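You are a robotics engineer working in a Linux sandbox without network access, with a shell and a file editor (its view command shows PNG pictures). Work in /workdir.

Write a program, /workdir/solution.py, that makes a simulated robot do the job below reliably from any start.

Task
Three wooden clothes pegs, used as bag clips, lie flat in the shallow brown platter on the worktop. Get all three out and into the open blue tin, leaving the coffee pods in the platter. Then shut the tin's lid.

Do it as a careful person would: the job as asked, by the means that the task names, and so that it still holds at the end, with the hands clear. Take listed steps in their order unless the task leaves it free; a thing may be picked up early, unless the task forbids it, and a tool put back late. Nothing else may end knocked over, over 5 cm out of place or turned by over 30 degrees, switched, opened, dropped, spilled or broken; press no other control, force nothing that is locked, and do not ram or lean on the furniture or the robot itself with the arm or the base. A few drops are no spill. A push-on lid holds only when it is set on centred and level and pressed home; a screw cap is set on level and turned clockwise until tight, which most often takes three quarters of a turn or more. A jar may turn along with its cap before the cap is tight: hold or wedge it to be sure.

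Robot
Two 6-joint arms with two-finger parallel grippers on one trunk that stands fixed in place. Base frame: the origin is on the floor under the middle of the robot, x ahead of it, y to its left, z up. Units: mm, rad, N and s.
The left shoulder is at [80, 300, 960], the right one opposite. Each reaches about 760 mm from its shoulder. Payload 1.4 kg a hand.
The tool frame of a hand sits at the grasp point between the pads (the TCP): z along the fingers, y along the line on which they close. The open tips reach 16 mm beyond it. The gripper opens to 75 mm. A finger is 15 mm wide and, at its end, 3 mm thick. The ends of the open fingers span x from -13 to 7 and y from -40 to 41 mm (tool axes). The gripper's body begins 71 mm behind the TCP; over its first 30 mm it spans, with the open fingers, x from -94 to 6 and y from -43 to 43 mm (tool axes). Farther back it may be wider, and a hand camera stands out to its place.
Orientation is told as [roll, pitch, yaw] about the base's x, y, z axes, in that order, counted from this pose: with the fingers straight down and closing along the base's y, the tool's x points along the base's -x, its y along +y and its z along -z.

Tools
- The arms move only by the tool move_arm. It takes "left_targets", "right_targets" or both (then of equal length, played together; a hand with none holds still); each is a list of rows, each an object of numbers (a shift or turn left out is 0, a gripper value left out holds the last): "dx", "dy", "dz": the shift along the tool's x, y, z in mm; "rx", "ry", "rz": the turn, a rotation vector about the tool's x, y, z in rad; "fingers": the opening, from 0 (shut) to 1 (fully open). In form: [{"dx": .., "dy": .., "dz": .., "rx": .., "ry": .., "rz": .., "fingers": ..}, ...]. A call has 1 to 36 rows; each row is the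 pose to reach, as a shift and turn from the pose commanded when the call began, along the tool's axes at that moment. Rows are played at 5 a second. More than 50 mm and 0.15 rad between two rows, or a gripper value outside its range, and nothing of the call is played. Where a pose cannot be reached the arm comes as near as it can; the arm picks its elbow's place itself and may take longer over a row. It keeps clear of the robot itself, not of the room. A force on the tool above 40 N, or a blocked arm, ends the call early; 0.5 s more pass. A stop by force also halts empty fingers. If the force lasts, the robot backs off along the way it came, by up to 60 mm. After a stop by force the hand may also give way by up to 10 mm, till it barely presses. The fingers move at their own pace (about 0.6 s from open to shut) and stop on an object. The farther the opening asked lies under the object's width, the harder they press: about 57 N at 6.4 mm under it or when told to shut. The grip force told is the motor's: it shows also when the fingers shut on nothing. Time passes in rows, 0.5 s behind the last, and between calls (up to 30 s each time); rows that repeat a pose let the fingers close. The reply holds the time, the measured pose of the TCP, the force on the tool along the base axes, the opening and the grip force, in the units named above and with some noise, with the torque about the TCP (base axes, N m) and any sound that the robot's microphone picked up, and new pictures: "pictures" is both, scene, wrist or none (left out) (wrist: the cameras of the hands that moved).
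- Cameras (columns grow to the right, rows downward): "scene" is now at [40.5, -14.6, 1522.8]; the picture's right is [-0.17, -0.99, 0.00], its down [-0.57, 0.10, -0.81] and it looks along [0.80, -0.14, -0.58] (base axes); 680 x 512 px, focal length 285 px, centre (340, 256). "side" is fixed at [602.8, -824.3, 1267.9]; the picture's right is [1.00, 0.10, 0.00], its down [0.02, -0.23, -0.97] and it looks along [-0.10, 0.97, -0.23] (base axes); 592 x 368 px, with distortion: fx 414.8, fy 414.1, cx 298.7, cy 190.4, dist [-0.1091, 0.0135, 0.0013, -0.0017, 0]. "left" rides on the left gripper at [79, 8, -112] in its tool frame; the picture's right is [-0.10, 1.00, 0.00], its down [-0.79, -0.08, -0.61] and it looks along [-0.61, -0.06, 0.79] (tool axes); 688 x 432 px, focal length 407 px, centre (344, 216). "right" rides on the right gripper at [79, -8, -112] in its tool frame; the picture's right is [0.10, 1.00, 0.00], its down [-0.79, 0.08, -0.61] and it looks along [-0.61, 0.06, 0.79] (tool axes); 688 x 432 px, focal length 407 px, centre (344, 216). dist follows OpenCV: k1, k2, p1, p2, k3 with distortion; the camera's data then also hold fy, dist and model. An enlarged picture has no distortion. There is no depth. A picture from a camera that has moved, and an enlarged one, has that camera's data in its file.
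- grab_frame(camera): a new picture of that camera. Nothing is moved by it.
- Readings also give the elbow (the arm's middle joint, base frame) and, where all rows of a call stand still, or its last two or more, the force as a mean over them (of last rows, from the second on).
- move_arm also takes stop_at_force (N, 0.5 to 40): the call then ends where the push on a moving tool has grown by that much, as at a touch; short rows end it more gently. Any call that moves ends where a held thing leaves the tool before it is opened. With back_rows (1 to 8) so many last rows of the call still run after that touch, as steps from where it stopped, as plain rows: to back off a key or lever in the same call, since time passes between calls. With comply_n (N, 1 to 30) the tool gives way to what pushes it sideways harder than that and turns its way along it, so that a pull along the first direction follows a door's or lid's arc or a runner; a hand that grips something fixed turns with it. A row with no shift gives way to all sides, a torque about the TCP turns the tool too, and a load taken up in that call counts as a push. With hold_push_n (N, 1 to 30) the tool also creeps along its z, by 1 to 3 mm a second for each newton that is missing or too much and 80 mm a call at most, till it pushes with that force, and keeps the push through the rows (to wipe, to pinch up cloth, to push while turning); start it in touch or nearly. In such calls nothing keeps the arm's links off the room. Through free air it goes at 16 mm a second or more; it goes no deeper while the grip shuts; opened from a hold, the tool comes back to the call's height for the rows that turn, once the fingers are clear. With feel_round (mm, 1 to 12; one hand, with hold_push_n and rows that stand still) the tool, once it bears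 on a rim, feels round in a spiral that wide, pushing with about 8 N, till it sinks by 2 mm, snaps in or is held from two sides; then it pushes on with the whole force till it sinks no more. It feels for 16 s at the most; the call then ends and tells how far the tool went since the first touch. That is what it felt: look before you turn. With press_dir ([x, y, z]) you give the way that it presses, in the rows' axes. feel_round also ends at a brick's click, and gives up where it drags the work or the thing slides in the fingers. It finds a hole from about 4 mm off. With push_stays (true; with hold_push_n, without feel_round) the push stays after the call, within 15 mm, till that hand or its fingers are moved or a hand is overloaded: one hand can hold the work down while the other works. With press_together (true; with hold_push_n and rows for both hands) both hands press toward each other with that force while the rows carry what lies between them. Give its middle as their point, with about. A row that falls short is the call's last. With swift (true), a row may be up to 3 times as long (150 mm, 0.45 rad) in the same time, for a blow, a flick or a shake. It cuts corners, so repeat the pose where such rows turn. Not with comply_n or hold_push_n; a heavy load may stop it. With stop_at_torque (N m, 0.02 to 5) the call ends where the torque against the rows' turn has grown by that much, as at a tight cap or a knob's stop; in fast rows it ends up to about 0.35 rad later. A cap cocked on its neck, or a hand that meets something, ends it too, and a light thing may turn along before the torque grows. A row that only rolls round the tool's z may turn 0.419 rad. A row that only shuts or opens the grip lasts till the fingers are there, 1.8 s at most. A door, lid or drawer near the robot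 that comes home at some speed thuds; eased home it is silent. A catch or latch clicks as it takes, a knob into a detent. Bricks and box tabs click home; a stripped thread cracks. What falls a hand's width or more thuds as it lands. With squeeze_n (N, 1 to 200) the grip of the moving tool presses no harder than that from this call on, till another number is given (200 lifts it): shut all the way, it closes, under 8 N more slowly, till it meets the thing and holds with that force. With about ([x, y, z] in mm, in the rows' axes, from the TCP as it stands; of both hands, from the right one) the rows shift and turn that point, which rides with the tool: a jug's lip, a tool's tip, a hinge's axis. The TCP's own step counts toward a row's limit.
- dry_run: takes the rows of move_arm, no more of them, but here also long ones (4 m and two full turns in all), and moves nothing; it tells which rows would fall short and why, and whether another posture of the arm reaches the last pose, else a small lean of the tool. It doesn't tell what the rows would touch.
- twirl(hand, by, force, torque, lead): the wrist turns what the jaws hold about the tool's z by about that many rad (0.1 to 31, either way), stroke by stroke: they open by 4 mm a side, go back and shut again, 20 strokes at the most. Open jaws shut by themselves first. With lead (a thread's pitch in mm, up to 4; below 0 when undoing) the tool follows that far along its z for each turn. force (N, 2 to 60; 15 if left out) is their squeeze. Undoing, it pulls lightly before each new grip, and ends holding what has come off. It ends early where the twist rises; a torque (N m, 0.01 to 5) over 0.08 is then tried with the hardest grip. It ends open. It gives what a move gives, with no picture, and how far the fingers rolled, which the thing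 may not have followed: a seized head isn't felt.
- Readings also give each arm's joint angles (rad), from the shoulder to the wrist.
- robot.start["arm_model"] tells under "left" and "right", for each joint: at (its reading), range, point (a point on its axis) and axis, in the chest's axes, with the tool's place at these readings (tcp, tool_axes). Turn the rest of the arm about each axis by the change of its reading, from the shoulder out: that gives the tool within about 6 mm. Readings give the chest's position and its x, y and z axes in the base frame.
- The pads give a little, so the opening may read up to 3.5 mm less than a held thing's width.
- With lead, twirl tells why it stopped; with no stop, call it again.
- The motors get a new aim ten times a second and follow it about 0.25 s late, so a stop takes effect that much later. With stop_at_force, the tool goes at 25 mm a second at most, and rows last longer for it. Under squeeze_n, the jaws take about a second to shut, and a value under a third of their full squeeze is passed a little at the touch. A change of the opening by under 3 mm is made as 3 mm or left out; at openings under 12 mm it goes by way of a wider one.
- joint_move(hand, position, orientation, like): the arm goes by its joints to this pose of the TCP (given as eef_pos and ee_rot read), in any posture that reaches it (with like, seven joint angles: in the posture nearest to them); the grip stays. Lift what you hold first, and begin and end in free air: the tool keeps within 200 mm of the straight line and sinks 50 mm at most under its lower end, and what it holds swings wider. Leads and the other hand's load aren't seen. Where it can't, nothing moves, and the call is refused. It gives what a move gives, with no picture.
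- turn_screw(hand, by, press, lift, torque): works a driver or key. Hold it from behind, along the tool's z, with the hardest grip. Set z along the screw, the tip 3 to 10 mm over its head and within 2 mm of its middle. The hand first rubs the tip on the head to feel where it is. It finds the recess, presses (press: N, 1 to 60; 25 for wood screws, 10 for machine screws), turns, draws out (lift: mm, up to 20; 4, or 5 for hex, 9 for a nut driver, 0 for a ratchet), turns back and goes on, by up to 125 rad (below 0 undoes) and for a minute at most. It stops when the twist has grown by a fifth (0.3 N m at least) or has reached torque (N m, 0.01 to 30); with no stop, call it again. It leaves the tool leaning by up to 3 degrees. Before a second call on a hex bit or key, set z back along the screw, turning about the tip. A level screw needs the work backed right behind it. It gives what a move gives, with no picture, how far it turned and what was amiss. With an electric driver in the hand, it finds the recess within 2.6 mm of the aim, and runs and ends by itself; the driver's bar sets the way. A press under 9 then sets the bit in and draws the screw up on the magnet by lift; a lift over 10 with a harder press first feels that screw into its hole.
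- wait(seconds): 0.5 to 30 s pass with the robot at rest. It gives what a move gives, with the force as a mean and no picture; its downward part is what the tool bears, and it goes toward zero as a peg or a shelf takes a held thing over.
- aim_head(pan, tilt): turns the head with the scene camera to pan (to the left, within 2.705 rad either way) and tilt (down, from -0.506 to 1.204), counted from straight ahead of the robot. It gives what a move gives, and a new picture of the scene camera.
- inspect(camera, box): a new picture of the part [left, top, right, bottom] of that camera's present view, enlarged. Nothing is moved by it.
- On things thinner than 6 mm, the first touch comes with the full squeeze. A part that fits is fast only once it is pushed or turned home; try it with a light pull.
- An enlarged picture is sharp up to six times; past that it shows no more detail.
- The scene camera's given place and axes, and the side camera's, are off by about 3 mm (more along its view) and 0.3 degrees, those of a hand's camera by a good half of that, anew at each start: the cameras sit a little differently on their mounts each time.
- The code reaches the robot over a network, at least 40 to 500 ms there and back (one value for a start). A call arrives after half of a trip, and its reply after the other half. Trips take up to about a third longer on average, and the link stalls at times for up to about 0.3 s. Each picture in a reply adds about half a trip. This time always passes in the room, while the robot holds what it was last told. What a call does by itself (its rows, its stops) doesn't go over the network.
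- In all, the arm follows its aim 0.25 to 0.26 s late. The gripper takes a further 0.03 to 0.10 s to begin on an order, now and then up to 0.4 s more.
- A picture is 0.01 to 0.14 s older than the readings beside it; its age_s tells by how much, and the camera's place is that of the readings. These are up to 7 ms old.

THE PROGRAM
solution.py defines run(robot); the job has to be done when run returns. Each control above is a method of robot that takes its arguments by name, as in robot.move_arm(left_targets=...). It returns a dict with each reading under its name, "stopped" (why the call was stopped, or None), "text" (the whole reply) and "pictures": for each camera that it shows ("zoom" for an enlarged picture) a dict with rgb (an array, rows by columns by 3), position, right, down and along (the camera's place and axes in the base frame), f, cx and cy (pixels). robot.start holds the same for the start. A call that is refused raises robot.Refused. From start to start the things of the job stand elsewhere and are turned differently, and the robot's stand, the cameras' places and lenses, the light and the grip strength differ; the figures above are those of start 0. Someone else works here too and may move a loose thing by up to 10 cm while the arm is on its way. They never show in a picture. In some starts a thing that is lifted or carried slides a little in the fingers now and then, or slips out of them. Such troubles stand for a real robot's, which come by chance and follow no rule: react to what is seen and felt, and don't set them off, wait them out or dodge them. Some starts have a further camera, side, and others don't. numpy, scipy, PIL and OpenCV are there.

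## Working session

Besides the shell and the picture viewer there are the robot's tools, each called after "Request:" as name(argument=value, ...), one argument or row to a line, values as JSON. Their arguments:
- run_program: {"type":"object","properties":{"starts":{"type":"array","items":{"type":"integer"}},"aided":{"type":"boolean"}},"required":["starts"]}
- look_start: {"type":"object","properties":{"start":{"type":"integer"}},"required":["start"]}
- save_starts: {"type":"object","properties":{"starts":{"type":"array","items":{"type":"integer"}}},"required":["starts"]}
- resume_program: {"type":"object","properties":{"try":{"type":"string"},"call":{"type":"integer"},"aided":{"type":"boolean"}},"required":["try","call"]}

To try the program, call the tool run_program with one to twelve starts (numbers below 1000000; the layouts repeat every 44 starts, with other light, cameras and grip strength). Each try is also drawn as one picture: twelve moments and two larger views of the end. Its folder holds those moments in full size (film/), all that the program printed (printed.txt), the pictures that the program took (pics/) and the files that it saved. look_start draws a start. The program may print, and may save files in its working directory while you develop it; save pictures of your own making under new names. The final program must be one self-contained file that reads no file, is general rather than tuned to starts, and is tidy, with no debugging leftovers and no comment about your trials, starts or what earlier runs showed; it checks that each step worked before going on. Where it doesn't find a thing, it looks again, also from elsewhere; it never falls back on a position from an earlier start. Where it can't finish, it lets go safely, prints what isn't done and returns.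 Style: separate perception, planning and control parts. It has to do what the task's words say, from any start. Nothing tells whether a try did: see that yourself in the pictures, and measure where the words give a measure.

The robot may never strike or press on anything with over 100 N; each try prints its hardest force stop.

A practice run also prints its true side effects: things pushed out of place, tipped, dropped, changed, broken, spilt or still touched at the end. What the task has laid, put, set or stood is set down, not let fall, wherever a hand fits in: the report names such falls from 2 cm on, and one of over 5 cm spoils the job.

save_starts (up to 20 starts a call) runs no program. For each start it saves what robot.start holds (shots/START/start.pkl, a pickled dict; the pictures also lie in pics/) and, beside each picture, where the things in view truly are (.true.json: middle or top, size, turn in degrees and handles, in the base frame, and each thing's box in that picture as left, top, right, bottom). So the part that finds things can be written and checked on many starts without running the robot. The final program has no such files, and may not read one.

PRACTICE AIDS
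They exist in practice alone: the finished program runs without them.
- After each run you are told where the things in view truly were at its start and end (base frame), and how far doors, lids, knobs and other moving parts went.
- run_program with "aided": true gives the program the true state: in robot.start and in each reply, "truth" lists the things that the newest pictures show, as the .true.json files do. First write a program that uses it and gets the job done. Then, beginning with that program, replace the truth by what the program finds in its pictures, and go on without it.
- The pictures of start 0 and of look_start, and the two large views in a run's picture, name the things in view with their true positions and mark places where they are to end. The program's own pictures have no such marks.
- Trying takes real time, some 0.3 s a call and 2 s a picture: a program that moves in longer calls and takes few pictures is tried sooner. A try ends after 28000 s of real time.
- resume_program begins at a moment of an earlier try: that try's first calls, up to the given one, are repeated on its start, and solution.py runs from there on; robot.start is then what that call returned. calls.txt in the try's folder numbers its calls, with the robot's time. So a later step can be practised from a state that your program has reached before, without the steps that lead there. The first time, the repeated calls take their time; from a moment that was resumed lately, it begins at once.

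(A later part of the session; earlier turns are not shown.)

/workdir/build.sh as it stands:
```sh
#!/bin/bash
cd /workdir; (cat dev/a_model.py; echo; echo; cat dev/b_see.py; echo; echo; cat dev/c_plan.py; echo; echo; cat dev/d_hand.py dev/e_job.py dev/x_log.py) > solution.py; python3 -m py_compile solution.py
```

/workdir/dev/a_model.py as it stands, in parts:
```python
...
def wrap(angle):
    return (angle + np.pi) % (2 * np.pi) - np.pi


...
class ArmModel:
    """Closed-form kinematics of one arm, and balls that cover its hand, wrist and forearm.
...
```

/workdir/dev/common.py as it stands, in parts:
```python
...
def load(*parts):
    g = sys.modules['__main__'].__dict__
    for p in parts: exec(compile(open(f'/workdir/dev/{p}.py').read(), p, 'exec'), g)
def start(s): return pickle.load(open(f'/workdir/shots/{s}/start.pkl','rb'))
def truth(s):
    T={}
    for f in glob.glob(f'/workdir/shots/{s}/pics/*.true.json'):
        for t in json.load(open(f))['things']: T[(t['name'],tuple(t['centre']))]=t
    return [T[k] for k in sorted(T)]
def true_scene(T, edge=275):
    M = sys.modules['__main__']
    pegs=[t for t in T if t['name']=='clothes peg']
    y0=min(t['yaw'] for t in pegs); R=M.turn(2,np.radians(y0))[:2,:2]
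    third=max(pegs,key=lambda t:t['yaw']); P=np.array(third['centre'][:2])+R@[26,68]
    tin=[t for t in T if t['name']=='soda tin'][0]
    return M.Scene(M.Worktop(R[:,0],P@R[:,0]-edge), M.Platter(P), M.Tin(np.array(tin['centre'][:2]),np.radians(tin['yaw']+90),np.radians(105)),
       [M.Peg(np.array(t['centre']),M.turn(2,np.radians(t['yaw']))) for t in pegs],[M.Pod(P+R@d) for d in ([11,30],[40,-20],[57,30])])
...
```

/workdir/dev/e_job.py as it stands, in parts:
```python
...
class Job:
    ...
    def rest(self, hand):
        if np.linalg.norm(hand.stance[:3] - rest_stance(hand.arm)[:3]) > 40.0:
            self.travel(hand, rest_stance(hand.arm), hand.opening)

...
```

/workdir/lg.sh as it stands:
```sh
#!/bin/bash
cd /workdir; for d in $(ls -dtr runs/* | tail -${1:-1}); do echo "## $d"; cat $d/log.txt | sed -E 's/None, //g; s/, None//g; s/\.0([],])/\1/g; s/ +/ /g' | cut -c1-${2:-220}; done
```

```bash
cd /workdir; cat dev/c_plan.py
```

```text
# =============================================================================
# Planning
# =============================================================================

STANCE_PROBE = np.array([0.5, 0.5, 0.5, 0.004, 0.004, 0.004])
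STANCE_SCALE = np.array([1.0, 1.0, 1.0, 120.0, 120.0, 70.0])    # mm of travel that a unit is worth
DROPX = 0.0
JOINT_ROOM = 12.0
BODY_ROOM = 16.0
GRASP_OPENING = 34.0
RELEASE_OPENING = 21.0
WALL_OPENING = 34.0
VIEW_HEIGHT = 58.0
LID_STANDOFF = 26.0
LID_PRESS_SPOT = np.array([68.0, 0.0])      # from the hinge, and along it


@dataclass(frozen=True)
class Plan:
    stances: np.ndarray
    cost: float
    sound: bool                 # within reach and clear of everything
    choice: np.ndarray = None   # the parameters found, to start from when planning again
    held: Peg = None            # the peg as it will sit in the hand, tool frame
    drop: float = 0.0


def blend(stances, parts):
    """Cut each leg between stances into equal parts."""
    share = (np.arange(parts) / parts)[:, None]
    legs = stances[..., :-1, None, :] + np.diff(stances, axis=-2)[..., None, :] * share
    return np.concatenate([legs.reshape(stances.shape[:-2] + (-1, 6)), stances[..., -1:, :]], -2)


def flatten(*parts):
    return np.concatenate([np.reshape(part, (len(part), -1)) for part in parts], 1)


def body_room(arm, scene, tcp, axes, lid=None):
    """Room at the joints, and round the hand's body, camera and forearm."""
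    joints, balls = arm.posture(tcp, axes)
    distance = np.minimum.reduce([
        scene.ground_distance(balls), scene.platter.wall_distance(balls), scene.appliance_distance(balls),
        scene.small_things_distance(balls), scene.tin.solid_distance(balls), scene.tin.lid_distance(balls, lid)])
    return joints, distance - arm.radii


def body_strain(joints, body):
    return flatten(3.0 * hinge(JOINT_ROOM - joints), hinge(BODY_ROOM - body))


def body_is_clear(joints, body):
    return joints.min() > 0.5 * JOINT_ROOM and body.min() > 0.4 * BODY_ROOM


def furniture_distance(scene, points):
    return np.minimum.reduce([scene.tin.solid_distance(points), scene.tin.lid_distance(points),
                              scene.appliance_distance(points)])


def best_of(residuals, seeds, probe, tries):
    """Refine the most promising seeds and give the best result."""
    costs = np.concatenate([(residuals(batch) ** 2).sum(1) for batch in np.array_split(seeds, 1 + len(seeds) // 100)])
    return min((minimise(residuals, seeds[index], probe) for index in np.argsort(costs)[:tries]), key=lambda r: r[1])


def plan_grasp(arm, scene, peg, hold, seed=None):
    """From a viewing stance down to a grasp about `hold` mm from the peg's middle toward its head.

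    Parameters: hold, azimuth, tilt, lean, and the viewing stance's set-back and tilt.
    """
    others = scene.without(peg)
    fingers, toes = finger_points(GRASP_OPENING), finger_points(GRASP_OPENING)[:4]
    ends = peg.centre + np.outer((-1.0, 1.0), peg.axes[:, 0] * Peg.HALF[0])

    def mismatch(x):
        return wrap(2.0 * (x[:, 1] - peg.yaw)) / 2.0

    def grips(x):
        low = np.column_stack([peg.centre + peg.axes[:, 0] * x[:, :1], x[:, 1:4]])
        toe = carried(toes, *tool_pose(low))
        low[:, 2] += (scene.platter.surface(toe) - toe[..., 2]).max(1)
        high = low.copy()
        high[:, :3] += UP * VIEW_HEIGHT - heading(x[:, 1]) * x[:, 4:5]
        high[:, 4] = x[:, 5]
        return np.stack([high, low], 1)

    def rooms(x):
        tcp, axes = tool_pose(blend(grips(x), 3))
        points = carried(fingers, tcp, axes)
        return (*body_room(arm, scene, tcp, axes), furniture_distance(scene, points),
                others.small_things_distance(points), scene.platter.wall_distance(points))

    def residuals(x):
        joints, body, furniture, neighbours, wall = rooms(x)
        seen = arm.in_picture(*tool_pose(grips(x)[:, 0]), ends)
        return flatten(body_strain(joints, body), hinge(BODY_ROOM - furniture), hinge(6.0 - neighbours),
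                       hinge(2.0 - wall), 0.5 * (x[:, 0] - hold), 3.0 * hinge(np.abs(x[:, 0]) - 21.0),
                       10.0 * mismatch(x), 60.0 * hinge(np.abs(mismatch(x)) - 0.3), 70.0 * x[:, 3],
                       8.0 * (x[:, 2] - 0.7), 0.03 * (x[:, 4] - 15.0), 10.0 * (x[:, 5] - x[:, 2]),
                       12.0 * hinge(np.abs(seen) - 0.85))

    seeds = np.array([(hold, peg.yaw + flip + skew, tilt, 0.0, 30.0, tilt) for flip in (0.0, np.pi)
                      for skew in (-0.4, 0.0, 0.4) for tilt in (-0.7, -0.3, 0.1, 0.4, 0.6, 0.8)])
    x, cost = best_of(residuals, seeds if seed is None else seed[None], (0.5, 0.004, 0.004, 0.004, 0.5, 0.004), 2)
    joints, body, furniture, neighbours, wall = rooms(x[None])
    tcp, axes = tool_pose(grips(x[None])[0])
    skew = mismatch(x[None])[0]
    lying = turn(2, skew) @ peg.axes
    middle = peg.centre + (peg.axes[:, 0] - lying[:, 0]) * x[0]
    sound = (body_is_clear(joints, body) and furniture.min() > 6.0 and neighbours.min() > 0.0 and wall.min() > -4.0
             and abs(skew) < 0.55 and abs(x[3]) < 0.22 and abs(x[0]) < 25.0)
    return Plan(arm.stance(tcp, axes), cost, sound, x, Peg((middle - tcp[1]) @ axes[1], axes[1].T @ lying))


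def plan_release(arm, scene, held, seed=None):
    """From above the tin down into it, so that the held peg ends as low as the hand allows."""
    tin = scene.tin
    fingers, outline = finger_points(RELEASE_OPENING), held.outline()

    def rooms(x):
        tcp, axes = arm.pose(blend(x.reshape(-1, 3, 6), 3))
        finger, peg = carried(fingers, tcp, axes), carried(outline, tcp, axes)
        return (*body_room(arm, scene, tcp, axes),
                np.minimum(tin.well_distance(finger), tin.lid_distance(finger)),
                np.minimum(tin.well_distance(peg), tin.lid_distance(peg)), peg[..., 2])

    def residuals(x):
        keys = x.reshape(-1, 3, 6)
        joints, body, finger, peg, heights = rooms(x)
        drop = heights[:, -1].mean(1) - Tin.FLOOR - Peg.HALF[2] - DROPX
        return flatten(body_strain(joints, body + 4.0), hinge(7.0 - finger), 0.8 * hinge(13.0 - peg),
                       2.0 * hinge(Tin.RIM + 16.0 - heights[:, 0].min(1)), hinge(Tin.FLOOR + DROPX + 10.0 - heights[:, -1].min(1)),
                       0.25 * hinge(drop), hinge(drop - 36.0), 0.2 * (keys[:, 1, 2] - keys[:, ::2, 2].mean(1)),
                       0.05 * np.diff(keys, axis=1) * STANCE_SCALE * (1, 1, 0.3, 1, 1, 1), 3.0 * keys[..., 4])

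    out = heading(arm.bearing(tin.xy))[:2]
    seeds = np.array([np.concatenate([(*(tin.xy + out * shift), Tin.RIM + rise, pitch + 0.002 * rise, swing, roll)
                                      for rise in (35.0, -15.0, -65.0)])
                      for roll in np.linspace(-1.9, 1.9, 9) for pitch in (0.3, 0.5, 0.7)
                      for swing in (-0.3, 0.0, 0.3) for shift in (-15.0, 15.0)])
    x, cost = best_of(residuals, seeds if seed is None else seed[None], np.tile(STANCE_PROBE, 3), 4)
    joints, body, finger, peg, heights = rooms(x[None])
    drop = heights[0, -1].mean() - Tin.FLOOR - Peg.HALF[2]
    sound = body_is_clear(joints, body) and finger.min() > 2.0 and peg.min() > 6.0 and drop < 43.0 + DROPX
    return Plan(x.reshape(3, 6), cost, sound, x, held, drop)


def plan_lookout(arm, scene, middle):
    """A stance from which the hand's camera looks past the tin, steeply down on the ground round a place."""
    fingers = finger_points(GRASP_OPENING)
    patch = middle + 60.0 * heading(np.arange(6) * np.pi / 3)

    def rooms(x):
        tcp, axes = arm.pose(x)
        points, eye = carried(fingers, tcp, axes), carried(arm.eye[None], tcp, axes)
        rays = patch[:, None] + (eye - patch)[:, :, None] * np.linspace(0.1, 0.9, 9)[:, None]
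        return (*body_room(arm, scene, tcp, axes), np.minimum(furniture_distance(scene, points), points[..., 2] - Pod.TOP),
                np.minimum(scene.tin.solid_distance(rays), scene.tin.lid_distance(rays)), eye[:, 0] - middle)

    def residuals(x):
        joints, body, finger, rays, eye = rooms(x)
        seen, span = arm.in_picture(*arm.pose(x), patch), np.linalg.norm(eye, axis=1)
        return flatten(body_strain(joints, body - 15.0), hinge(35.0 - finger), 0.3 * hinge(18.0 - rays),
                       30.0 * hinge(np.abs(seen - (0.0, -0.58)) - (0.6, 0.28)), 0.02 * (span - 300.0),
                       12.0 * (1.0 - eye[:, 2] / span), 2.0 * x[:, 4:])

    out = heading(arm.bearing(middle))
    seeds = np.array([(*(middle - out * back + UP * rise), pitch, swing, roll) for back in (30.0, 110.0, 190.0)
                      for rise in (130.0, 220.0) for pitch in (0.3, 0.7) for swing in (-0.4, 0.0, 0.4)
                      for roll in np.linspace(-1.6, 1.6, 5)])
    x, cost = best_of(residuals, seeds, STANCE_PROBE, 4)
    joints, body, finger, _, _ = rooms(x[None])
    return Plan(x[None], cost, body_is_clear(joints, body) and finger.min() > 15.0)


def plan_transit(arm, scene, begin, end, opening, held=None):
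    """A path through free air by way of two stances; a held peg stays over the worktop."""
    points = finger_points(opening)
    if held is not None:
        points = np.vstack([points, held.outline()])

    def stances(x):
        ends = np.broadcast_to(np.array([begin, end]), (len(x), 2, 6))
        return np.concatenate([ends[:, :1], x.reshape(-1, 2, 6), ends[:, 1:]], 1)

    def rooms(path):
        tcp, axes = arm.pose(path)
        outer = carried(points, tcp, axes)
        return (*body_room(arm, scene, tcp, axes),
                np.minimum.reduce([furniture_distance(scene, outer), scene.ground_distance(outer),
                                   scene.platter.wall_distance(outer), scene.small_things_distance(outer)]))

    def residuals(x):
        keys = stances(x)
        path = blend(keys, 6)[:, 1:-1]
        joints, body, outer = rooms(path)
        overhang = hinge(50.0 - scene.worktop.depth(path)) * (held is not None)
        return flatten(body_strain(joints, body - 10.0), hinge(24.0 - outer), 0.1 * overhang,
                       hinge(200.0 - np.linalg.norm(path[..., :2] - arm.base[:2], axis=-1)),
                       0.03 * np.diff(keys, axis=1) * STANCE_SCALE)

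    straight = blend(np.array([begin, end]), 3)[1:3]
    random = np.random.default_rng(0)
    detours = random.normal(size=(160, 1, 6)) * (70, 70, 0, 0.2, 0.2, 0.3) + random.normal(size=(160, 2, 6)) * (40, 40, 0, 0, 0, 0)
    detours[..., 2:4] += random.uniform(size=(160, 1, 1)) * (170.0, 0.5)
    seeds = np.concatenate([straight[None], straight + detours]).reshape(-1, 12)
    x, cost = best_of(residuals, seeds, np.tile(STANCE_PROBE, 2), 3)
    keys = stances(x[None])[0]
    sound = all(room.min() > min(least, room[[0, -1]].min() - 2.0)
                for room, least in zip(rooms(blend(keys, 20)), (5.0, 8.0, 8.0)))
    return Plan(keys, cost, sound)


def rest_stance(arm):
    """Drawn back beside the trunk, out of the head camera's view of the worktop."""
    return np.array([*(arm.base[:2] + (165.0, arm.side * 130.0)), WORKTOP_Z + 150.0, 0.35, 0.0, 0.0])


def plan_shutting(arm, scene, seed=None):
    """Shut fingertips come up behind the lid and follow its arc down onto the tin.

    Parameters: the wrist's angles at the start, half way and the end, and where the tips touch at the start.
    """
    tin, fingers = scene.tin, finger_points(0.0)
    toes = fingers[:, 2] >= 8.0
    margins = np.minimum(0.2 * (8.0 - fingers[:, 2]), 8.0)
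    shares = np.append(0.0, np.linspace(0.0, 1.0, 9))
    angles, frames = tin.lid * (1.0 - shares), tin.lid_axes(tin.lid * (1.0 - shares))
    weights = np.column_stack([np.interp(shares, (0.0, 0.5, 1.0), column) for column in np.eye(3)])
    standoff = np.append(LID_STANDOFF, np.zeros(9))

    def stances(x):
        spot = x[:, None, 9:] + (LID_PRESS_SPOT - x[:, None, 9:]) * shares[:, None]
        local = np.concatenate([spot, np.full(spot.shape[:2] + (1,), Tin.LID_MIDDLE[2] + Tin.LID_HALF[2])], -1)
        rows = np.concatenate([tin.pivot + (frames @ local[..., None])[..., 0], weights @ x[:, :9].reshape(-1, 3, 3)], -1)
        beyond = ((carried(fingers[toes], *arm.pose(rows)) - rows[..., None, :3]) * frames[:, None, :, 2]).sum(-1)
        rows[..., :3] += (standoff - beyond.min(-1))[..., None] * frames[:, :, 2]
        return rows

    def rooms(x):
        tcp, axes = arm.pose(stances(x))
        points = carried(fingers, tcp, axes)
        behind = box_distance((points - tin.pivot) @ frames, Tin.LID_MIDDLE - 12.0 * UP, np.eye(3), Tin.LID_HALF + 12.0 * UP)
        return (*body_room(arm, scene, tcp, axes, angles), np.minimum(behind, tin.lid_distance(points, angles)),
                np.minimum(tin.solid_distance(points), scene.appliance_distance(points)))

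    def residuals(x):
        joints, body, lid, others = rooms(x)
        wrist = x[:, :9].reshape(-1, 3, 3)
        return flatten(body_strain(joints, body), 0.6 * hinge(margins - lid), hinge(margins - others),
                       3.0 * np.diff(wrist, axis=1), 6.0 * wrist[:, 2, 1], 4.0 * (wrist[:, 2, 0] - 0.35), wrist[:, 2, 2],
                       0.25 * (x[:, 9] - 66.0), 0.12 * x[:, 10], hinge(np.abs(x[:, 10]) - 28.0), hinge(50.0 - x[:, 9]))

    seeds = np.array([(pitch, swing, roll, pitch, 0.7 * swing, roll, 0.8 * pitch, 0.4 * swing, roll, 66.0, 0.0)
                      for pitch in (0.3, 0.6, 0.9, 1.2) for swing in np.linspace(-1.2, 1.2, 7)
                      for roll in np.linspace(-1.8, 1.8, 7)])
    x, cost = best_of(residuals, seeds if seed is None else seed[None], [0.004] * 9 + [0.5] * 2, 5)
    joints, body, lid, others = rooms(x[None])
    sound = body_is_clear(joints, body) and lid.min() > -5.0 and others.min() > -2.0
    return Plan(stances(x[None])[0], cost, sound, x)


def shifted(scene, name, shift):
    """The scene after the tin, or the platter with all that lies in it, has slid along the worktop."""
    if name == "tin":
        return replace(scene, tin=replace(scene.tin, xy=scene.tin.xy + shift))
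    pegs = [replace(peg, centre=peg.centre + np.append(shift, 0.0) * (scene.platter.radius_of(peg.centre) < Platter.RADIUS))
            for peg in scene.pegs]
    return replace(scene, platter=Platter(scene.platter.xy + shift), pegs=pegs, pods=[Pod(pod.xy + shift) for pod in scene.pods])


def wall_hold(scene, name, where):
    """A place on the edge of the tin or platter, the wall's normal there, and the way down the wall."""
    if name == "tin":
        side = np.round(where / (np.pi / 2))
        normal = heading(scene.tin.yaw + side * np.pi / 2)
        edge = (np.append(scene.tin.xy, Tin.RIM) + normal * (Tin.HALF[side.astype(int) % 2] - 1.0)[:, None]
                + np.cross(UP, normal) * 40.0 * (where - side * np.pi / 2)[:, None])
        return edge, normal, np.broadcast_to(-UP, normal.shape)
    out, sin, cos = heading(where), np.sin(Platter.SLOPE), np.cos(Platter.SLOPE)
    return np.append(scene.platter.xy, Platter.RIM - 2.5) + out * Platter.RADIUS, UP * cos - out * sin, -out * cos - UP * sin


def plan_slide(arm, scene, name, shift):
    """Pinch the wall of the tin or platter and slide it: approach, hold, half way, arrival, retreat.

    Parameters: where round the edge, the fingers' slant along the wall, and which finger is outside.
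    """
    fingers = finger_points(WALL_OPENING)
    shares, backs = np.array([0.0, 0.0, 0.5, 1.0, 1.0]), np.array([-24.0, 20.0, 20.0, 20.0, -24.0])
    scenes = [shifted(scene, name, shift * share) for share in shares]

    def poses(x):
        edge, normal, down = wall_hold(scene, name, x[:, 0])
        along = down * np.cos(x[:, 1:2]) + np.cross(normal, down) * np.sin(x[:, 1:2])
        across = normal * np.sign(x[:, 2:3])
        axes = np.stack([np.cross(across, along), across, along], -1)
        way = (along + down) / ((along + down) * down).sum(-1, keepdims=True)
        tips = edge[:, None] + np.append(shift, 0.0) * shares[:, None] + way[:, None] * backs[:, None]
        axes = np.repeat(axes[:, None], len(shares), 1)
        return tips - axes @ TIP, axes

    def rooms(x):
        tcp, axes = poses(x)
        found = []
        for index, now in enumerate(scenes):
            points = carried(fingers, tcp[:, index], axes[:, index])
            walls = np.maximum(now.tin.solid_distance(points), now.tin.well_distance(points) if name == "tin" else -np.inf)
            found.append((*body_room(arm, now, tcp[:, index], axes[:, index]), np.minimum.reduce([
                walls, now.tin.lid_distance(points), now.platter.wall_distance(points), now.appliance_distance(points),
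                now.small_things_distance(points), now.ground_distance(points) + 8.0])))
        return [np.stack(part, 1) for part in zip(*found)]

    def residuals(x):
        joints, body, finger = rooms(x)
        if name == "tin":
            aim = 12.0 * (wrap(4.0 * x[:, 0]) / 4.0) + 50.0 * hinge(np.cos(x[:, 0]) - 0.7)
        else:
            aim = 8.0 * np.sin(x[:, 0] - np.arctan2(shift[1], shift[0]))
        return flatten(body_strain(joints, body), hinge(11.0 - finger), aim, 5.0 * x[:, 1], 40.0 * hinge(np.abs(x[:, 1]) - 0.9))

    places = np.arange(1, 4) * np.pi / 2 if name == "tin" else np.linspace(-np.pi, np.pi, 24, endpoint=False)
    seeds = np.array([(where, slant, outside) for where in places for slant in np.linspace(-0.9, 0.9, 7) for outside in (-1, 1)])
    x, cost = best_of(residuals, seeds, 0.004, 3)
    joints, body, finger = rooms(x[None])
    tcp, axes = poses(x[None])
    plan = Plan(arm.stance(tcp[0], axes[0]), cost, body_is_clear(joints, body) and finger.min() > 3.0)
    plan.__dict__['dbg'] = (x, [r.min() for r in rooms(x[None])])
    return plan




@dataclass(frozen=True)
class Transfer:
    arm: ArmModel
    peg: Peg
    grasp: Plan
    release: Plan

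    def resembles(self, other):
        return (self.arm is other.arm and np.linalg.norm(self.peg.centre - other.peg.centre) < 15.0
                and abs(self.grasp.choice[0] - other.grasp.choice[0]) < 10.0)


def choose_transfer(arms, scene, failures=(), pegs=None):
    """The easiest way to bring one of the pegs into the tin, or None; ways that have failed count as harder."""
    options = [Transfer(arm, peg, plan_grasp(arm, scene, peg, hold), None)
               for peg in pegs or scene.pegs for arm in arms for hold in (-19.0, 0.0, 19.0)
               if np.linalg.norm(peg.centre - arm.base) < 740.0 and np.linalg.norm(scene.tin.xy - arm.base[:2]) < 700.0]

    def cost(option):
        return (option.grasp.cost + (option.release.cost if option.release else 0.0)
                + 150.0 * sum(option.resembles(failure) for failure in failures))

    best = None
    for option in sorted((option for option in options if option.grasp.sound), key=cost):
        if best is not None and cost(option) + 20.0 > cost(best):
            break
        option = replace(option, release=plan_release(option.arm, scene, option.grasp.held))
        if option.release.sound and (best is None or cost(option) < cost(best)):
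            best = option
    return best
```

```bash
cd /workdir; cat dev/d_hand.py dev/e_job.py dev/x_log.py dev/common.py
```

```text
# =============================================================================
# Control
# =============================================================================

class Setback(Exception):
    """A step did not work out; the job looks again and tries anew."""


class Hand:
    """Moves one arm along stances, and keeps track of the pose it has been told."""

    ROW_KEYS = ("dx", "dy", "dz", "rx", "ry", "rz")

    def __init__(self, robot, name):
        self.robot, self.name = robot, name
        self.arm = ArmModel(robot.start, name)
        self.reply = robot.start
        self.told = self.reading()
        self.trim = np.zeros(3)     # added to the aim against the soft joints' lag
        self.sounds = ""

    def reading(self):
        return read_pose(self.reply, self.name)

    @property
    def pose(self):
        return self.arm.as_true(*self.reading())

    @property
    def stance(self):
        return self.arm.stance(*self.pose)

    @property
    def opening(self):
        return self.reply[self.name + "_grip_width"]

    @property
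    def holds_peg(self):
        return 6.0 < self.opening < 16.0

    @property
    def force(self):
        return np.array(self.reply[self.name + "_force"], float)

    def as_told(self, stances):
        return list(zip(*self.arm.as_read(*self.arm.pose(stances))))

    def call(self, rows, **options):
        """Play rows; tells whether they all ran."""
        self.reply = self.robot.move_arm(**{self.name + "_targets": rows}, **options)
        self.sounds += " ".join(line for line in self.reply["text"].splitlines() if line.startswith("heard"))
        return not self.reply["stopped"] and "out of reach" not in self.reply["text"]

    def play(self, poses, dwell=0, opening=None, **options):
        """Go through poses as the motors read them, one a row; tells whether it got to the end."""
        poses = poses + poses[-1:] * dwell
        for first in range(0, len(poses), 36):
            chunk, (tcp, axes) = poses[first:first + 36], self.told
            rows = [dict(zip(self.ROW_KEYS, map(float, (*((p - tcp) @ axes), *Rotation.from_matrix(axes.T @ a).as_rotvec()))))
                    for p, a in chunk]
            if opening is not None:
                for row in rows:
                    row["fingers"] = opening / FULL_OPENING
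            if not self.call(rows, **options):
                self.told, self.trim = self.reading(), np.zeros(3)
                return False
            self.told = chunk[-1]
        return True

    def follow(self, stances, step=25.0, **options):
        """Go through stances in rows of about `step` mm; tells whether it got to the end."""
        tcp, axes = self.told
        keys = np.vstack([self.arm.stance(*self.arm.as_true(tcp - self.trim, axes)), stances])
        fine = blend(keys, 40)
        tcps, frames = self.arm.as_read(*self.arm.pose(fine))
        turns = Rotation.from_matrix(frames[1:] @ np.swapaxes(frames[:-1], 1, 2)).magnitude()
        lengths = np.maximum(np.linalg.norm(np.diff(tcps, axis=0), axis=1) / step, turns / min(0.12, step / 180.0))
        along = np.append(0.0, np.cumsum(lengths + 1e-9))
        marks = np.linspace(0.0, along[-1], int(np.ceil(along[-1])) + 1)[1:]
        rows = np.column_stack([np.interp(marks, along, column) for column in fine.T])
        return self.play([(tcp + self.trim, axes) for tcp, axes in self.as_told(rows)], **options)

    def reach(self, stances, step):
        if not self.follow(stances, step):
            raise Setback("the arm did not get there: " + str(self.reply["stopped"]))

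    def nudge(self, shift, step=5.0, **options):
        """Shift the aim without turning the hand."""
        tcp, axes = self.told
        count = max(1, int(np.ceil(np.linalg.norm(shift) / step)))
        self.trim = self.trim + shift
        return self.play([(tcp + np.asarray(shift) * (k + 1) / count, axes) for k in range(count)], **options)

    def settle(self, tip, tolerance=1.5, axes=(1.0, 1.0, 1.0), rounds=3):
        """Trim the aim till the fingertips are at a place, along the chosen base axes."""
        for _ in range(rounds):
            error = (tip[:3] - self.stance[:3]) * axes
            if np.linalg.norm(error) < tolerance:
                return
            self.nudge(np.clip(error, -8.0, 8.0), dwell=1)

    def relax(self):
        """Have the next move take the trim out of the aim."""
        self.trim = np.zeros(3)

    def grip(self, opening, squeeze=200.0):
        self.call([{"fingers": opening / FULL_OPENING}] * 3, squeeze_n=squeeze)

    def touch_down(self, height, doubt=12.0):
        """Sink till the fingertips stop following, about at a height; tells whether they met something."""
        stalled = 0
        for _ in range(16):
            before = self.stance[2]
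            stride = float(np.clip(before - height - 4.0, 4.0, 12.0))
            if before < height - doubt or not self.nudge(-stride * UP, step=4.0, dwell=1):
                return False
            stalled = stalled + 1 if before - self.stance[2] < 1.0 else 0
            if stalled >= (1 if self.stance[2] < height + 5.0 else 2) and self.stance[2] < height + doubt or stalled > 4:
                return self.stance[2] < height + doubt
        return False

    def press_till_click(self, spot):
        """Press down ever harder while holding the fingertips over a spot; tells whether a catch clicked.

        The soft joints give way forward under the load, so the aim is drawn back step by step.
        """
        target = np.append(spot[:3], self.stance[3:])
        aims, self.sounds = [self.arm.stance(*self.arm.as_true(*self.told))], ""
        start = self.stance
        while "click" not in self.sounds and aims[0][2] - aims[-1][2] < 190.0 and self.force[2] < 32.0:
            drift = np.clip(target - self.stance, -5.0, 5.0) * (1, 1, 0, 1, 1, 0)
            aims.append(aims[-1] + drift - (0.0, 0.0, 7.0, 0.0, 0.0, 0.0))
            if not self.play(self.as_told(blend(np.array(aims[-2:]), 2)[1:]), dwell=1):
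                return "click" in self.sounds
            if np.linalg.norm((self.stance - start)[:2]) > 16.0 or start[2] - self.stance[2] > 25.0:
                break
        self.play(self.as_told(np.array(aims[::-1])))
        return "click" in self.sounds


class Eyes:
    """Takes the pictures, and keeps what is known of the scene."""

    HEAD_POSES = [(0.0, 0.85), (-0.45, 0.75), (0.45, 0.75), (0.0, 0.6)]

    def __init__(self, robot):
        self.robot = robot
        self.scene = None
        self.head_pose = 0
        self.white = {}
        self.views = []

    def zoom(self, wide, centre, reach):
        """An enlarged picture that shows at least `reach` mm round a point."""
        half = reach * wide.focal / ((centre - wide.position) @ wide.axes[:, 2]) * np.array([4.0 / 3.0, 1.0])
        size = np.array(wide.open.shape[::-1])
        half = np.minimum(half, size / 2)
        middle = np.clip(wide.project(centre), half, size - half)
        box = [int(value) for value in (*(middle - half), *(middle + half))]
        return View(self.robot.inspect(camera="scene", box=box)["pictures"]["zoom"], self.white.get("scene", np.ones(3)))

    def survey(self):
        """Look with the head camera while the arms rest; turns the head till the tin and the platter are found."""
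        for _ in self.HEAD_POSES:
            pan, tilt = self.HEAD_POSES[self.head_pose]
            if self.read_scene(View(self.robot.aim_head(pan=pan, tilt=tilt)["pictures"]["scene"])):
                return self.scene
            self.head_pose = (self.head_pose + 1) % len(self.HEAD_POSES)
        raise Setback("the tin or the platter is not to be seen")

    def read_scene(self, wide):
        tins = (find_tin(self.zoom(wide, np.append(xy, Tin.RIM - 20.0), 165.0), self.scene and self.scene.tin)
                for xy in blue_places(wide)[:2])
        tin = next((tin for tin in tins if tin is not None), None)
        if tin is None:
            return False
        wide.hide(tin.outlines(), 1)
        near = platter_place(wide)
        close = self.zoom(wide, np.append(near, Platter.FLOOR), 160.0)
        close.hide(tin.outlines(), 4)
        platter = find_platter(close, near)
        worktop = platter and (self.scene.worktop if self.scene else find_worktop(wide, platter))
        if worktop is None:
            return False
        close.white = self.white["scene"] = worktop_colour(wide, worktop)
        broad = self.zoom(wide, np.append((tin.xy + platter.xy) / 2, WORKTOP_Z), 250.0)
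        broad.hide(tin.outlines(), 3)
        known = shifted(self.scene, "platter", platter.xy - self.scene.platter.xy) if self.scene else Scene(worktop, platter, tin)
        self.scene = updated(replace(known, tin=tin), close, in_platter=True)
        self.scene = updated(self.scene, broad, in_platter=False)
        self.views = [close, broad]
        return True

    def hand_view(self, hand, held=None):
        hand.reply = self.robot.grab_frame(camera=hand.name) | {key: value for key, value in hand.reply.items() if key.startswith(hand.name)}
        view = View(hand.reply["pictures"][hand.name], self.white.get(hand.name, np.ones(3)))
        view.hide(hand_outlines(*hand.reading(), hand.opening), 3)
        if held is not None:
            view.hide([carried(held.outline(), *hand.reading())], 15)
        return view

    def learn_colours(self, hand):
        self.white[hand.name] = worktop_colour(self.hand_view(hand), self.scene.worktop)

    def sight(self, hand, name, held=None):
        """Find the hand's true pose from its picture of the tin or platter; the corrected view, or None if they disagree."""
        view, scene = self.hand_view(hand, held), self.scene
        tcp, axes = hand.reading()
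        if name == "platter":
            view.open &= blue_evidence(view, 1).layer <= 0.0
        shift, twist = sight_hand(view, tcp + axes @ TIP, tin_score(view, scene.tin) if name == "tin" else platter_score(view, scene))
        view.correct(tcp + axes @ TIP, shift, twist)
        if name == "tin":
            agrees = DBG.setdefault('a', 0) * 0 + blue_evidence(view, 1).agreement(scene.tin.outlines()[:2]); log('  sight tin', shift, np.degrees(Rotation.from_matrix(twist).as_rotvec()), round(agrees, 2)); agrees = agrees > 0.5
        else:
            agrees = rim_contrast(view, lightness(view), scene.platter.outline(), 6.0); log('  sight platter', shift, np.degrees(Rotation.from_matrix(twist).as_rotvec()), round(agrees, 2)); agrees = agrees > 0.3
        if not agrees or np.linalg.norm(shift) > 30.0:
            return None
        hand.arm.shift, hand.arm.twist = shift, twist
        return view


class Job:
    """Peg after peg into the tin, then the lid; after every setback it draws back and looks again."""

    ATTEMPTS = 12
    PEG_SQUEEZE = 25.0

    def __init__(self, robot):
        self.hands = [Hand(robot, name) for name in ("left", "right")]
        self.eyes = Eyes(robot)
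        self.stowed = 0
        self.shut = False
        self.failures = []

    @property
    def scene(self):
        return self.eyes.scene

    def travel(self, hand, goal, opening, held=None):
        """Go through free air to a stance."""
        hand.relax()
        path = plan_transit(hand.arm, self.scene, hand.stance, goal, max(opening, hand.opening), held)
        if not path.sound: log('  unsound transit', round(path.cost))
        if not hand.follow(path.stances[1:], opening=None if held else opening):
            raise Setback("the arm did not get there: " + str(hand.reply["stopped"]))

    def rest(self, hand):
        if np.linalg.norm(hand.stance[:3] - rest_stance(hand.arm)[:3]) > 40.0:
            self.travel(hand, rest_stance(hand.arm), hand.opening)

    def draw_back(self):
        """From the starting pose straight away from the worktop, and up to the resting stance."""
        for hand in self.hands:
            rest, back = rest_stance(hand.arm), hand.stance
            back[0] = rest[0] - 15.0
            hand.follow([back, rest], opening=GRASP_OPENING)

    def find_pegs(self):
        """Survey the scene; where the tin hides some of it and a peg is missing, a hand's camera looks behind it."""
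        self.eyes.survey()
        if len(self.eyes.white) == 1:
            for hand in self.hands:
                self.eyes.learn_colours(hand)
        for middle in blind_spots(self.scene, self.eyes.views):
            if len(self.scene.pegs) + self.stowed >= PEG_COUNT:
                break
            lookout, hand = min(((plan_lookout(hand.arm, self.scene, middle), hand) for hand in self.hands),
                                key=lambda option: (not option[0].sound, option[0].cost))
            log('lookout', hand.name, middle, lookout.sound, round(lookout.cost), lookout.stances[0])
            if lookout.sound:
                self.travel(hand, lookout.stances[0], GRASP_OPENING)
                view = self.eyes.sight(hand, "platter")
                if view is not None:
                    view.hide(self.scene.tin.outlines(), 4)
                    self.eyes.scene = updated(updated(self.scene, view, in_platter=True), view, in_platter=False)
                self.rest(hand)
        self.stowed = min(self.stowed, PEG_COUNT - len(self.scene.pegs))

    def pick(self, hand, peg, grasp):
        """Take a peg and lift it; gives it as it sits in the hand."""
        self.travel(hand, grasp.stances[0], GRASP_OPENING)
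        view = self.eyes.sight(hand, "platter")
        seen = view and confirm_peg(view, self.scene.platter, peg)
        if seen is None:
            self.eyes.scene = self.scene.without(peg)
            raise Setback("the peg is not where it was")
        self.eyes.scene = replace(self.scene, pegs=self.scene.without(peg).pegs + [seen])
        grasp = plan_grasp(hand.arm, self.scene, seen, grasp.choice[0], grasp.choice)
        log('  refit', seen.centre - peg.centre, round(np.degrees(seen.yaw - peg.yaw)), grasp.sound, round(grasp.cost), grasp.choice)
        high, low = grasp.stances
        poised = low + (high - low) * 0.25
        try:
            hand.reach([high, poised], step=12.0)
            hand.settle(np.append(low[:2], poised[2]))
            touched = hand.touch_down(low[2])
            log('  touch', touched, hand.stance[:3] - low[:3])
            hand.grip(0.0, self.PEG_SQUEEZE)
            log('  grip', hand.opening)
            if not hand.holds_peg:
                hand.grip(GRASP_OPENING)
        finally:
            hand.relax()
            hand.follow([poised, high], step=10.0)
        self.eyes.scene = self.scene.without(seen)
        if not hand.holds_peg:
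            raise Setback("the fingers did not get the peg")
        return grasp.held

    def stow(self, hand, held, release):
        """Carry the peg over the tin, lower it in and let it go."""
        release = plan_release(hand.arm, self.scene, held, release.choice)
        self.travel(hand, release.stances[0], RELEASE_OPENING, held)
        if self.eyes.sight(hand, "tin", held) is None:
            raise Setback("the tin is not where it was")
        release = plan_release(hand.arm, self.scene, held, release.choice)
        log('  release', release.sound, round(release.cost), 'drop', round(release.drop))
        try:
            for stance in release.stances:
                hand.reach([stance], step=8.0)
                hand.settle(stance, rounds=2)
            log('  deep', hand.stance[:3] - stance[:3], hand.opening)
            if not hand.holds_peg:
                raise Setback("the peg slipped out of the fingers")
            hand.grip(RELEASE_OPENING)
            self.stowed += 1
        finally:
            hand.follow(release.stances[1::-1], step=8.0)

    def move_peg(self):
        transfer = choose_transfer([hand.arm for hand in self.hands], self.scene, self.failures)
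        if transfer is None:
            raise Setback("no peg is within reach")
        hand = next(hand for hand in self.hands if hand.arm is transfer.arm)
        log('peg', hand.name, transfer.peg.centre, transfer.grasp.choice[0], round(transfer.grasp.cost), round(transfer.release.cost), round(transfer.release.drop))
        self.failures.append(transfer)
        self.stow(hand, self.pick(hand, transfer.peg, transfer.grasp), transfer.release)
        self.failures.pop()

    def shut_lid(self):
        plan, hand = min(((plan_shutting(hand.arm, self.scene), hand) for hand in self.hands),
                         key=lambda option: (not option[0].sound, option[0].cost))
        log('shut', hand.name, plan.sound, round(plan.cost))
        hand.grip(0.0, 15.0)
        self.travel(hand, plan.stances[0], 0.0)
        self.eyes.sight(hand, "tin")
        plan = plan_shutting(hand.arm, self.scene, plan.choice)
        low = plan.stances[-1]
        try:
            hand.reach(plan.stances[:-1], step=6.0)
            hand.settle(plan.stances[-2])
            hand.reach([low + np.append(12.0 * UP, np.zeros(3))], step=6.0)
            touched = hand.touch_down(low[2] + 3.0)
            log('  touch', touched, hand.stance[:3] - low[:3])
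            self.shut = hand.press_till_click(hand.stance)
            log('  pressed', self.shut, hand.stance[:3] - low[:3])
        finally:
            hand.relax()
            hand.follow([low + np.append(35.0 * UP, np.zeros(3))], step=8.0)

    def step(self):
        """Do the next thing that is needed; tells whether the job is done."""
        for hand in self.hands:
            self.rest(hand)
        self.find_pegs()
        log('scene', self.scene.tin.xy, round(np.degrees(self.scene.tin.yaw)), round(np.degrees(self.scene.tin.lid)), self.scene.platter.xy, [p.centre[:2] for p in self.scene.pegs], len(self.scene.pods), 'stowed', self.stowed)
        if self.scene.pegs:
            self.move_peg()
        elif not self.shut:
            self.shut_lid()
        else:
            return True
        return False

    def run(self):
        self.draw_back()
        for _ in range(self.ATTEMPTS):
            try:
                if self.step():
                    return
            except Setback as setback:
                print("Setback:", setback)


import pickle, io, contextlib, traceback
np.set_printoptions(precision=1, suppress=True, linewidth=250)
DBG = {}
NOW = [0.0]
def log(*a): print(f'{NOW[0]:.0f}', *a)
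class Recorder:
    def __init__(self, robot):
        self.robot, self.start, self.Refused, self.pics, self.n, self.last = robot, robot.start, robot.Refused, [], 0, None
    def __getattr__(self, name):
        def call(**k):
            r = getattr(self.robot, name)(**k); self.n += 1; NOW[0] = r.get('time_s', NOW[0])
            if r.get('stopped'): log('   STOP', self.n, r['stopped'])
            for l in r['text'].splitlines():
                if 'out of reach' in l or (l.startswith('heard') and 'click' not in l): log('   !', self.n, l[:150])
            for cam, p in r.get('pictures', {}).items():
                self.pics.append(dict(p, rgb=cv2.imencode('.png', p['rgb'])[1], cam=cam, call=self.n, t=NOW[0], truth=r.get('truth'), reply={k: v for k, v in r.items() if k.startswith(('left', 'right'))}))
            if r.get('pictures') and r.get('truth'):
                t = [(t['centre'][:2], t['yaw']) for t in r['truth'] if t['name'] == 'soda tin']
                if t and (self.last is None or np.abs(np.subtract(t[0][0], self.last)).max() > 2.5): self.last = t[0][0]; log('   TRUE tin', t[0])
            return r
        return call
def run(robot):
    buf = io.StringIO(); R = Recorder(robot)
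    try:
        with contextlib.redirect_stdout(buf):
            try: Job(R).run()
            except Exception: traceback.print_exc(file=buf); raise
    finally:
        open('log.txt','w').write(buf.getvalue()); pickle.dump(R.pics, open('pics.pkl','wb'))
import pickle, json, glob, os, time, sys
import numpy as np
np.set_printoptions(precision=2, suppress=True, linewidth=170)
def load(*parts):
    g = sys.modules['__main__'].__dict__
    for p in parts: exec(compile(open(f'/workdir/dev/{p}.py').read(), p, 'exec'), g)
def start(s): return pickle.load(open(f'/workdir/shots/{s}/start.pkl','rb'))
def truth(s):
    T={}
    for f in glob.glob(f'/workdir/shots/{s}/pics/*.true.json'):
        for t in json.load(open(f))['things']: T[(t['name'],tuple(t['centre']))]=t
    return [T[k] for k in sorted(T)]
def true_scene(T, edge=275):
    M = sys.modules['__main__']
    pegs=[t for t in T if t['name']=='clothes peg']
    y0=min(t['yaw'] for t in pegs); R=M.turn(2,np.radians(y0))[:2,:2]
    third=max(pegs,key=lambda t:t['yaw']); P=np.array(third['centre'][:2])+R@[26,68]
    tin=[t for t in T if t['name']=='soda tin'][0]
    return M.Scene(M.Worktop(R[:,0],P@R[:,0]-edge), M.Platter(P), M.Tin(np.array(tin['centre'][:2]),np.radians(tin['yaw']+90),np.radians(105)),
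       [M.Peg(np.array(t['centre']),M.turn(2,np.radians(t['yaw']))) for t in pegs],[M.Pod(P+R@d) for d in ([11,30],[40,-20],[57,30])])
DBG={}
```

```bash
cd /workdir; cat > t_st.py <<'E'
import sys; sys.path.insert(0,'dev')
from common import *
load('a_model')
for s in range(44):
    S=start(s); sc=true_scene(truth(s))
    print(s, np.round(S['left_eef_pos']), np.round(S['right_eef_pos']), 'plat',np.round(sc.platter.xy), 'tin',np.round(sc.tin.xy), round(np.degrees(wrap(sc.tin.yaw))), 'edge',round(sc.worktop.edge), round(np.degrees(np.arctan2(*sc.worktop.inward[::-1]))))
print(ArmModel(S,'left').base)
E
python3 t_st.py; ls runs | tail -3; cat runs/$(ls -tr runs | tail -1)/calls.txt | head
```

```text
0 [397. 297. 886.] [ 398. -302.  884.] plat [ 760. -130.] tin [545. -63.] 0 edge 485 0
1 [306. 301. 885.] [ 303. -298.  884.] plat [660. -30.] tin [437.  30.] -52 edge 385 0
2 [293. 378. 885.] [ 305. -299.  885.] plat [610.  20.] tin [385. 235.] 127 edge 335 0
3 [302. 300. 888.] [ 306. -300.  885.] plat [660. -80.] tin [467. 142.] 42 edge 385 0
4 [303. 300. 891.] [ 307. -300.  884.] plat [660. -30.] tin [425.  73.] -43 edge 385 0
5 [306. 302. 885.] [ 303. -301.  884.] plat [ 660. -130.] tin [ 429. -113.] -130 edge 385 0
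6 [306. 299. 886.] [ 308. -298.  885.] plat [660. -30.] tin [422. 102.] -81 edge 385 0
7 [306. 300. 885.] [ 302. -300.  884.] plat [660. -30.] tin [427. 126.] -77 edge 385 0
8 [397. 302. 885.] [ 397. -301.  884.] plat [810.  20.] tin [591.  23.] 161 edge 535 0
9 [307. 301. 884.] [ 306. -298.  884.] plat [ 660. -130.] tin [457.  84.] 90 edge 385 0
10 [295. 376. 884.] [ 308. -302.  884.] plat [660.  20.] tin [433. 262.] 93 edge 385 0
11 [293. 378. 886.] [ 306. -299.  885.] plat [660.  70.] tin [419. 227.] 165 edge 385 0
12 [299. 244. 885.] [ 307. -300.  885.] plat [660. -30.] tin [459. 224.] 86 edge 385 0
13 [399. 299. 885.] [ 397. -303.  884.] plat [ 860. -130.] tin [629.  82.] -43 edge 585 0
14 [303. 300. 889.] [ 303. -302.  884.] plat [660. -30.] tin [499. 178.] 176 edge 385 0
15 [307. 300. 885.] [ 305. -300.  884.] plat [660. -30.] tin [455. 190.] 99 edge 385 0
16 [398. 300. 885.] [ 394. -303.  884.] plat [ 760. -130.] tin [532. -82.] 99 edge 485 0
17 [399. 300. 885.] [ 397. -301.  884.] plat [ 760. -130.] tin [539. 110.] 122 edge 485 0
18 [290. 377. 888.] [ 306. -300.  885.] plat [660.  70.] tin [440. 205.] -163 edge 385 0
19 [307. 301. 886.] [ 307. -300.  884.] plat [660. -30.] tin [436. 158.] -49 edge 385 0
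20 [307. 300. 885.] [ 307. -300.  884.] plat [660. -30.] tin [426. 102.] -61 edge 385 0
21 [302. 300. 889.] [ 305. -298.  884.] plat [660. -80.] tin [429. 164.] 129 edge 385 0
22 [399. 301. 884.] [ 397. -300.  884.] plat [810.  20.] tin [575.  40.] -162 edge 535 0
23 [306. 301. 886.] [ 307. -300.  884.] plat [660. -30.] tin [478. 200.] -146 edge 385 0
24 [307. 302. 887.] [ 307. -300.  884.] plat [660.  70.] tin [422.  72.] 107 edge 385 0
25 [307. 298. 885.] [ 307. -300.  885.] plat [660. -30.] tin [451. 208.] -7 edge 385 0
26 [306. 300. 885.] [ 307. -302.  885.] plat [660. -30.] tin [439. 173.] 150 edge 385 0
27 [397. 299. 886.] [ 307. -298.  885.] plat [ 728. -346.] tin [ 587. -156.] -36 edge 485 -45
28 [307. 301. 885.] [ 308. -300.  885.] plat [ 660. -230.] tin [458. -10.] -125 edge 385 0
29 [291. 378. 884.] [ 306. -300.  884.] plat [660. -30.] tin [447. 230.] 104 edge 385 0
30 [306. 301. 886.] [ 306. -298.  884.] plat [660. -30.] tin [424.  36.] 89 edge 385 0
31 [308. 300. 885.] [ 308. -300.  885.] plat [660.  70.] tin [416. 133.] -3 edge 385 0
32 [306. 300. 885.] [ 308. -300.  885.] plat [660.  70.] tin [438. 172.] 15 edge 385 0
33 [306. 301. 884.] [ 305. -302.  884.] plat [610.  20.] tin [396. 164.] 97 edge 335 0
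34 [307. 300. 884.] [ 306. -298.  884.] plat [610. -80.] tin [393. 146.] -3 edge 335 0
35 [305. 299. 885.] [ 307. -300.  885.] plat [660. -30.] tin [435. 154.] 0 edge 385 0
36 [397. 300. 886.] [ 307. -300.  885.] plat [ 728. -346.] tin [ 598. -141.] 124 edge 485 -45
37 [306. 300. 885.] [ 305. -299.  884.] plat [660. -30.] tin [483. 206.] 24 edge 385 0
38 [306. 300. 886.] [ 306. -301.  885.] plat [660. -80.] tin [490. 163.] 39 edge 385 0
39 [397. 299. 884.] [ 397. -300.  884.] plat [760. 170.] tin [529. 152.] 156 edge 485 0
40 [291. 378. 884.] [ 305. -299.  884.] plat [660. -30.] tin [461. 197.] 162 edge 385 0
41 [305. 302. 889.] [ 307. -300.  885.] plat [660.  70.] tin [439. 181.] -8 edge 385 0
42 [307. 300. 885.] [ 307. -300.  884.] plat [660.  20.] tin [475. 225.] -89 edge 385 0
43 [292. 376. 884.] [ 304. -298.  884.] plat [660.  20.] tin [426. 251.] 46 edge 385 0
[ 59.9 299.9 959.9]
010_start57
010_start61
011_start30
1 1.4 s move_arm
2 2.9 s move_arm
```

```bash
cd /workdir; python3 - <<'E'
import re
p='dev/c_plan.py'; s=open(p).read()
s=s.replace("(165.0, arm.side * 130.0)","(195.0, arm.side * 115.0)")
open(p,'w').write(s)
p='dev/e_job.py'; s=open(p).read()
s=s.replace("back[0] = rest[0] - 15.0","back[0] = hand.arm.base[0] + 215.0")
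open(p,'w').write(s)
E
./build.sh; sed -i 's/^DROPX = 0.0/DROPX = 55.0/' solution.py; grep -n "^DROPX" solution.py
```

```text
785:DROPX = 55.0
```

Request:
run_program(
  starts=[30],
  aided=true,
)

```text
start 30: the program ran to its end; ended at 246 s after 115 calls; force stops 0; side effects: none; picture: runs/012_start30/film.png
truly, at the start (base frame, mm): clothes peg middle [605.0, -5.0, 891.0], turned 0.0 degrees; soda tin middle [424.0, 36.0, 937.0], turned -1.0 degrees; clothes peg middle [602.0, -45.0, 891.0], turned 0.0 degrees; clothes peg middle [634.0, -98.0, 891.0], turned 8.0 degrees; soda tin lid middle [425.0, 97.0, 1040.0], turned to 105.0 degrees (shut 0.0, open 105.0); coffee maker switch middle [646.0, 360.0, 898.0], turned to -10.0 degrees (shut -10.0, open 10.0); baking cupboard door middle [425.0, 312.0, 494.0], turned to 0.0 degrees (shut 0.0, open 105.0); sink left door middle [425.0, -378.0, 494.0], turned to 0.0 degrees (shut 0.0, open 105.0); cutlery drawer middle [600.0, -38.0, 728.0], slid to 0.0 (shut 0.0, open 368.0); coffee jug middle [701.0, 412.0, 1010.0], turned 150.0 degrees; platter middle [660.0, -30.0, 899.0], turned 0.0 degrees
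truly, at the end (base frame, mm): clothes peg middle [421.0, 39.0, 899.0], turned 33.0 degrees; soda tin middle [424.0, 36.0, 937.0], turned -1.0 degrees; clothes peg middle [430.0, 41.0, 909.0], turned 41.0 degrees; clothes peg middle [428.0, 40.0, 889.0], turned 36.0 degrees; soda tin lid middle [424.0, 34.0, 1000.0], turned to -0.0 degrees (shut 0.0, open 105.0); coffee maker switch middle [646.0, 360.0, 898.0], turned to -10.0 degrees (shut -10.0, open 10.0)
truly, parts that move: soda tin lid turns from 0 (shut) to 105 (open) degrees: 105 at the start, -0 to 105 on the way, -0 at the end; coffee maker switch turns from -10 (shut) to 10 (open) degrees: -10 at the start, -10 to -10 on the way, -10 at the end; baking cupboard door turns from 0 (shut) to 105 (open) degrees: 0 at the start, 0 to 0 on the way, 0 at the end; sink left door turns from 0 (shut) to 105 (open) degrees: 0 at the start, 0 to 0 on the way, 0 at the end; cutlery drawer slides from 0 (shut) to 368 (open) mm: 0 at the start, 0 to 0 on the way, 0 at the end; pod machine lid turns from 0 (shut) to 100 (open) degrees: -0 at the start, -0 to -0 on the way, -0 at the end; kettle lid turns from 0 (shut) to 82 (open) degrees: -0 at the start, -0 to -0 on the way, -0 at the end
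```

```bash
cd /workdir; ./lg.sh 1; cat runs/012_start30/printed.txt | head; ls runs/012_start30
```

```text
## runs/012_start30
6 TRUE tin ([424, 36], -1.0)
6 found True [0.8799999952316284, 0.8199999928474426, 0.8100000023841858]
6 scene [426.6 33.4] 90 105 [663.8 -33.8] [array([ 637.5, -102.9]), array([605.7, -49.2]), array([607.8, -9.1])] 3 stowed 0
6 peg right [605.7 -49.2 891. ] 18.886031224187963 1 18 68
26 sight platter [ 3.3 -4.9 -1.4] [ 0.6 -0.4 0.7] 0.43
26 confirm 0.51 [38.7 -2.5 0. ]
Setback: the peg is not where it was
36 found True [0.8799999952316284, 0.8500000238418579, 0.8100000023841858]
36 scene [426.6 33.3] 90 105 [663.9 -33.9] [array([ 637.4, -102.9]), array([643.1, -52. ]), array([607.4, -9. ])] 3 stowed 0
36 peg right [ 637.4 -102.9 891. ] 18.846246940193893 1 18 68
54 sight platter [ 3.8 -5.6 -0.8] [ 0.6 -0.4 0.3] 0.43
54 confirm 0.53 [1.2 0.4 0. ]
54 refit [1.2 0.4 0. ] 0 True 1 [18.7 0.1 0.7 -0. 46.5 0.7]
66 touch True [-0.6 -1.1 -0.6]
68 grip 11.2
74 sight tin [ 0.8 -2.4 -2. ] [-0. -0.7 -0.7] 0.93
74 release True 18 drop 68
85 deep [-0.1 -0.2 -1.6] 11.2
95 found True [0.8199999928474426, 0.8100000023841858]
95 scene [426.6 33.4] 90 105 [662.8 -34.5] [array([642.4, -52.4]), array([606.8, -9.2])] 3 stowed 1
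95 peg right [606.8 -9.2 891. ] 18.665275637984685 5 20 69
113 sight platter [ 3.7 -5.2 -1.9] [ 0.8 -0.6 0.3] 0.43
113 confirm 0.52 [ 1.6 -0.2 0. ]
113 refit [ 1.6 -0.2 0. ] 0 True 5 [18.3 0.2 0.8 0. 38.6 0.8]
125 touch True [ 1.7 0.3 -1.6]
127 grip 11.2
132 sight tin [ 1. -2.1 -1.8] [-0.3 -0.3 0. ] 0.94
132 release True 20 drop 69
142 deep [0.1 0.5 0.5] 11.2
152 found True [0.8199999928474426]
152 scene [426.6 33.4] 90 105 [662.7 -34.4] [array([645.5, -52.5])] 3 stowed 2
152 peg right [645.5 -52.5 891. ] -0.21934833153163488 1 25 74
168 sight platter [ 6.3 -4.8 -3.7] [ 0.3 -1.2 0.7] 0.44
168 confirm 0.5 [-2.8 -0. 0. ]
168 refit [-2.8 -0. 0. ] 1 True 1 [-0.3 0.1 0.8 0. 31.4 0.8]
179 touch True [-0.9 -1. -3.2]
181 grip 11.2
186 sight tin [ 1.6 -2.9 0.2] [0.2 0.5 2.2] 0.89
186 release True 25 drop 74
196 deep [-0.1 -0. -0.1] 11.2
206 scene [426.6 33.2] 90 105 [662.9 -34.5] [] 3 stowed 3
206 shut left True 1
224 sight tin [-3.6 3.9 4.7] [ 2. -3.4 0.1] 0.79
235 touch True [ 0.7 -0.9 5.7]
238 pressed True [ 0.9 -1.1 3.4]
245 scene [427.7 33.9] 88 0 [662.9 -34.5] [] 3 stowed 3
calls.txt
film
film.png
log.txt
pics
pics.pkl
printed.txt
solution.py
```

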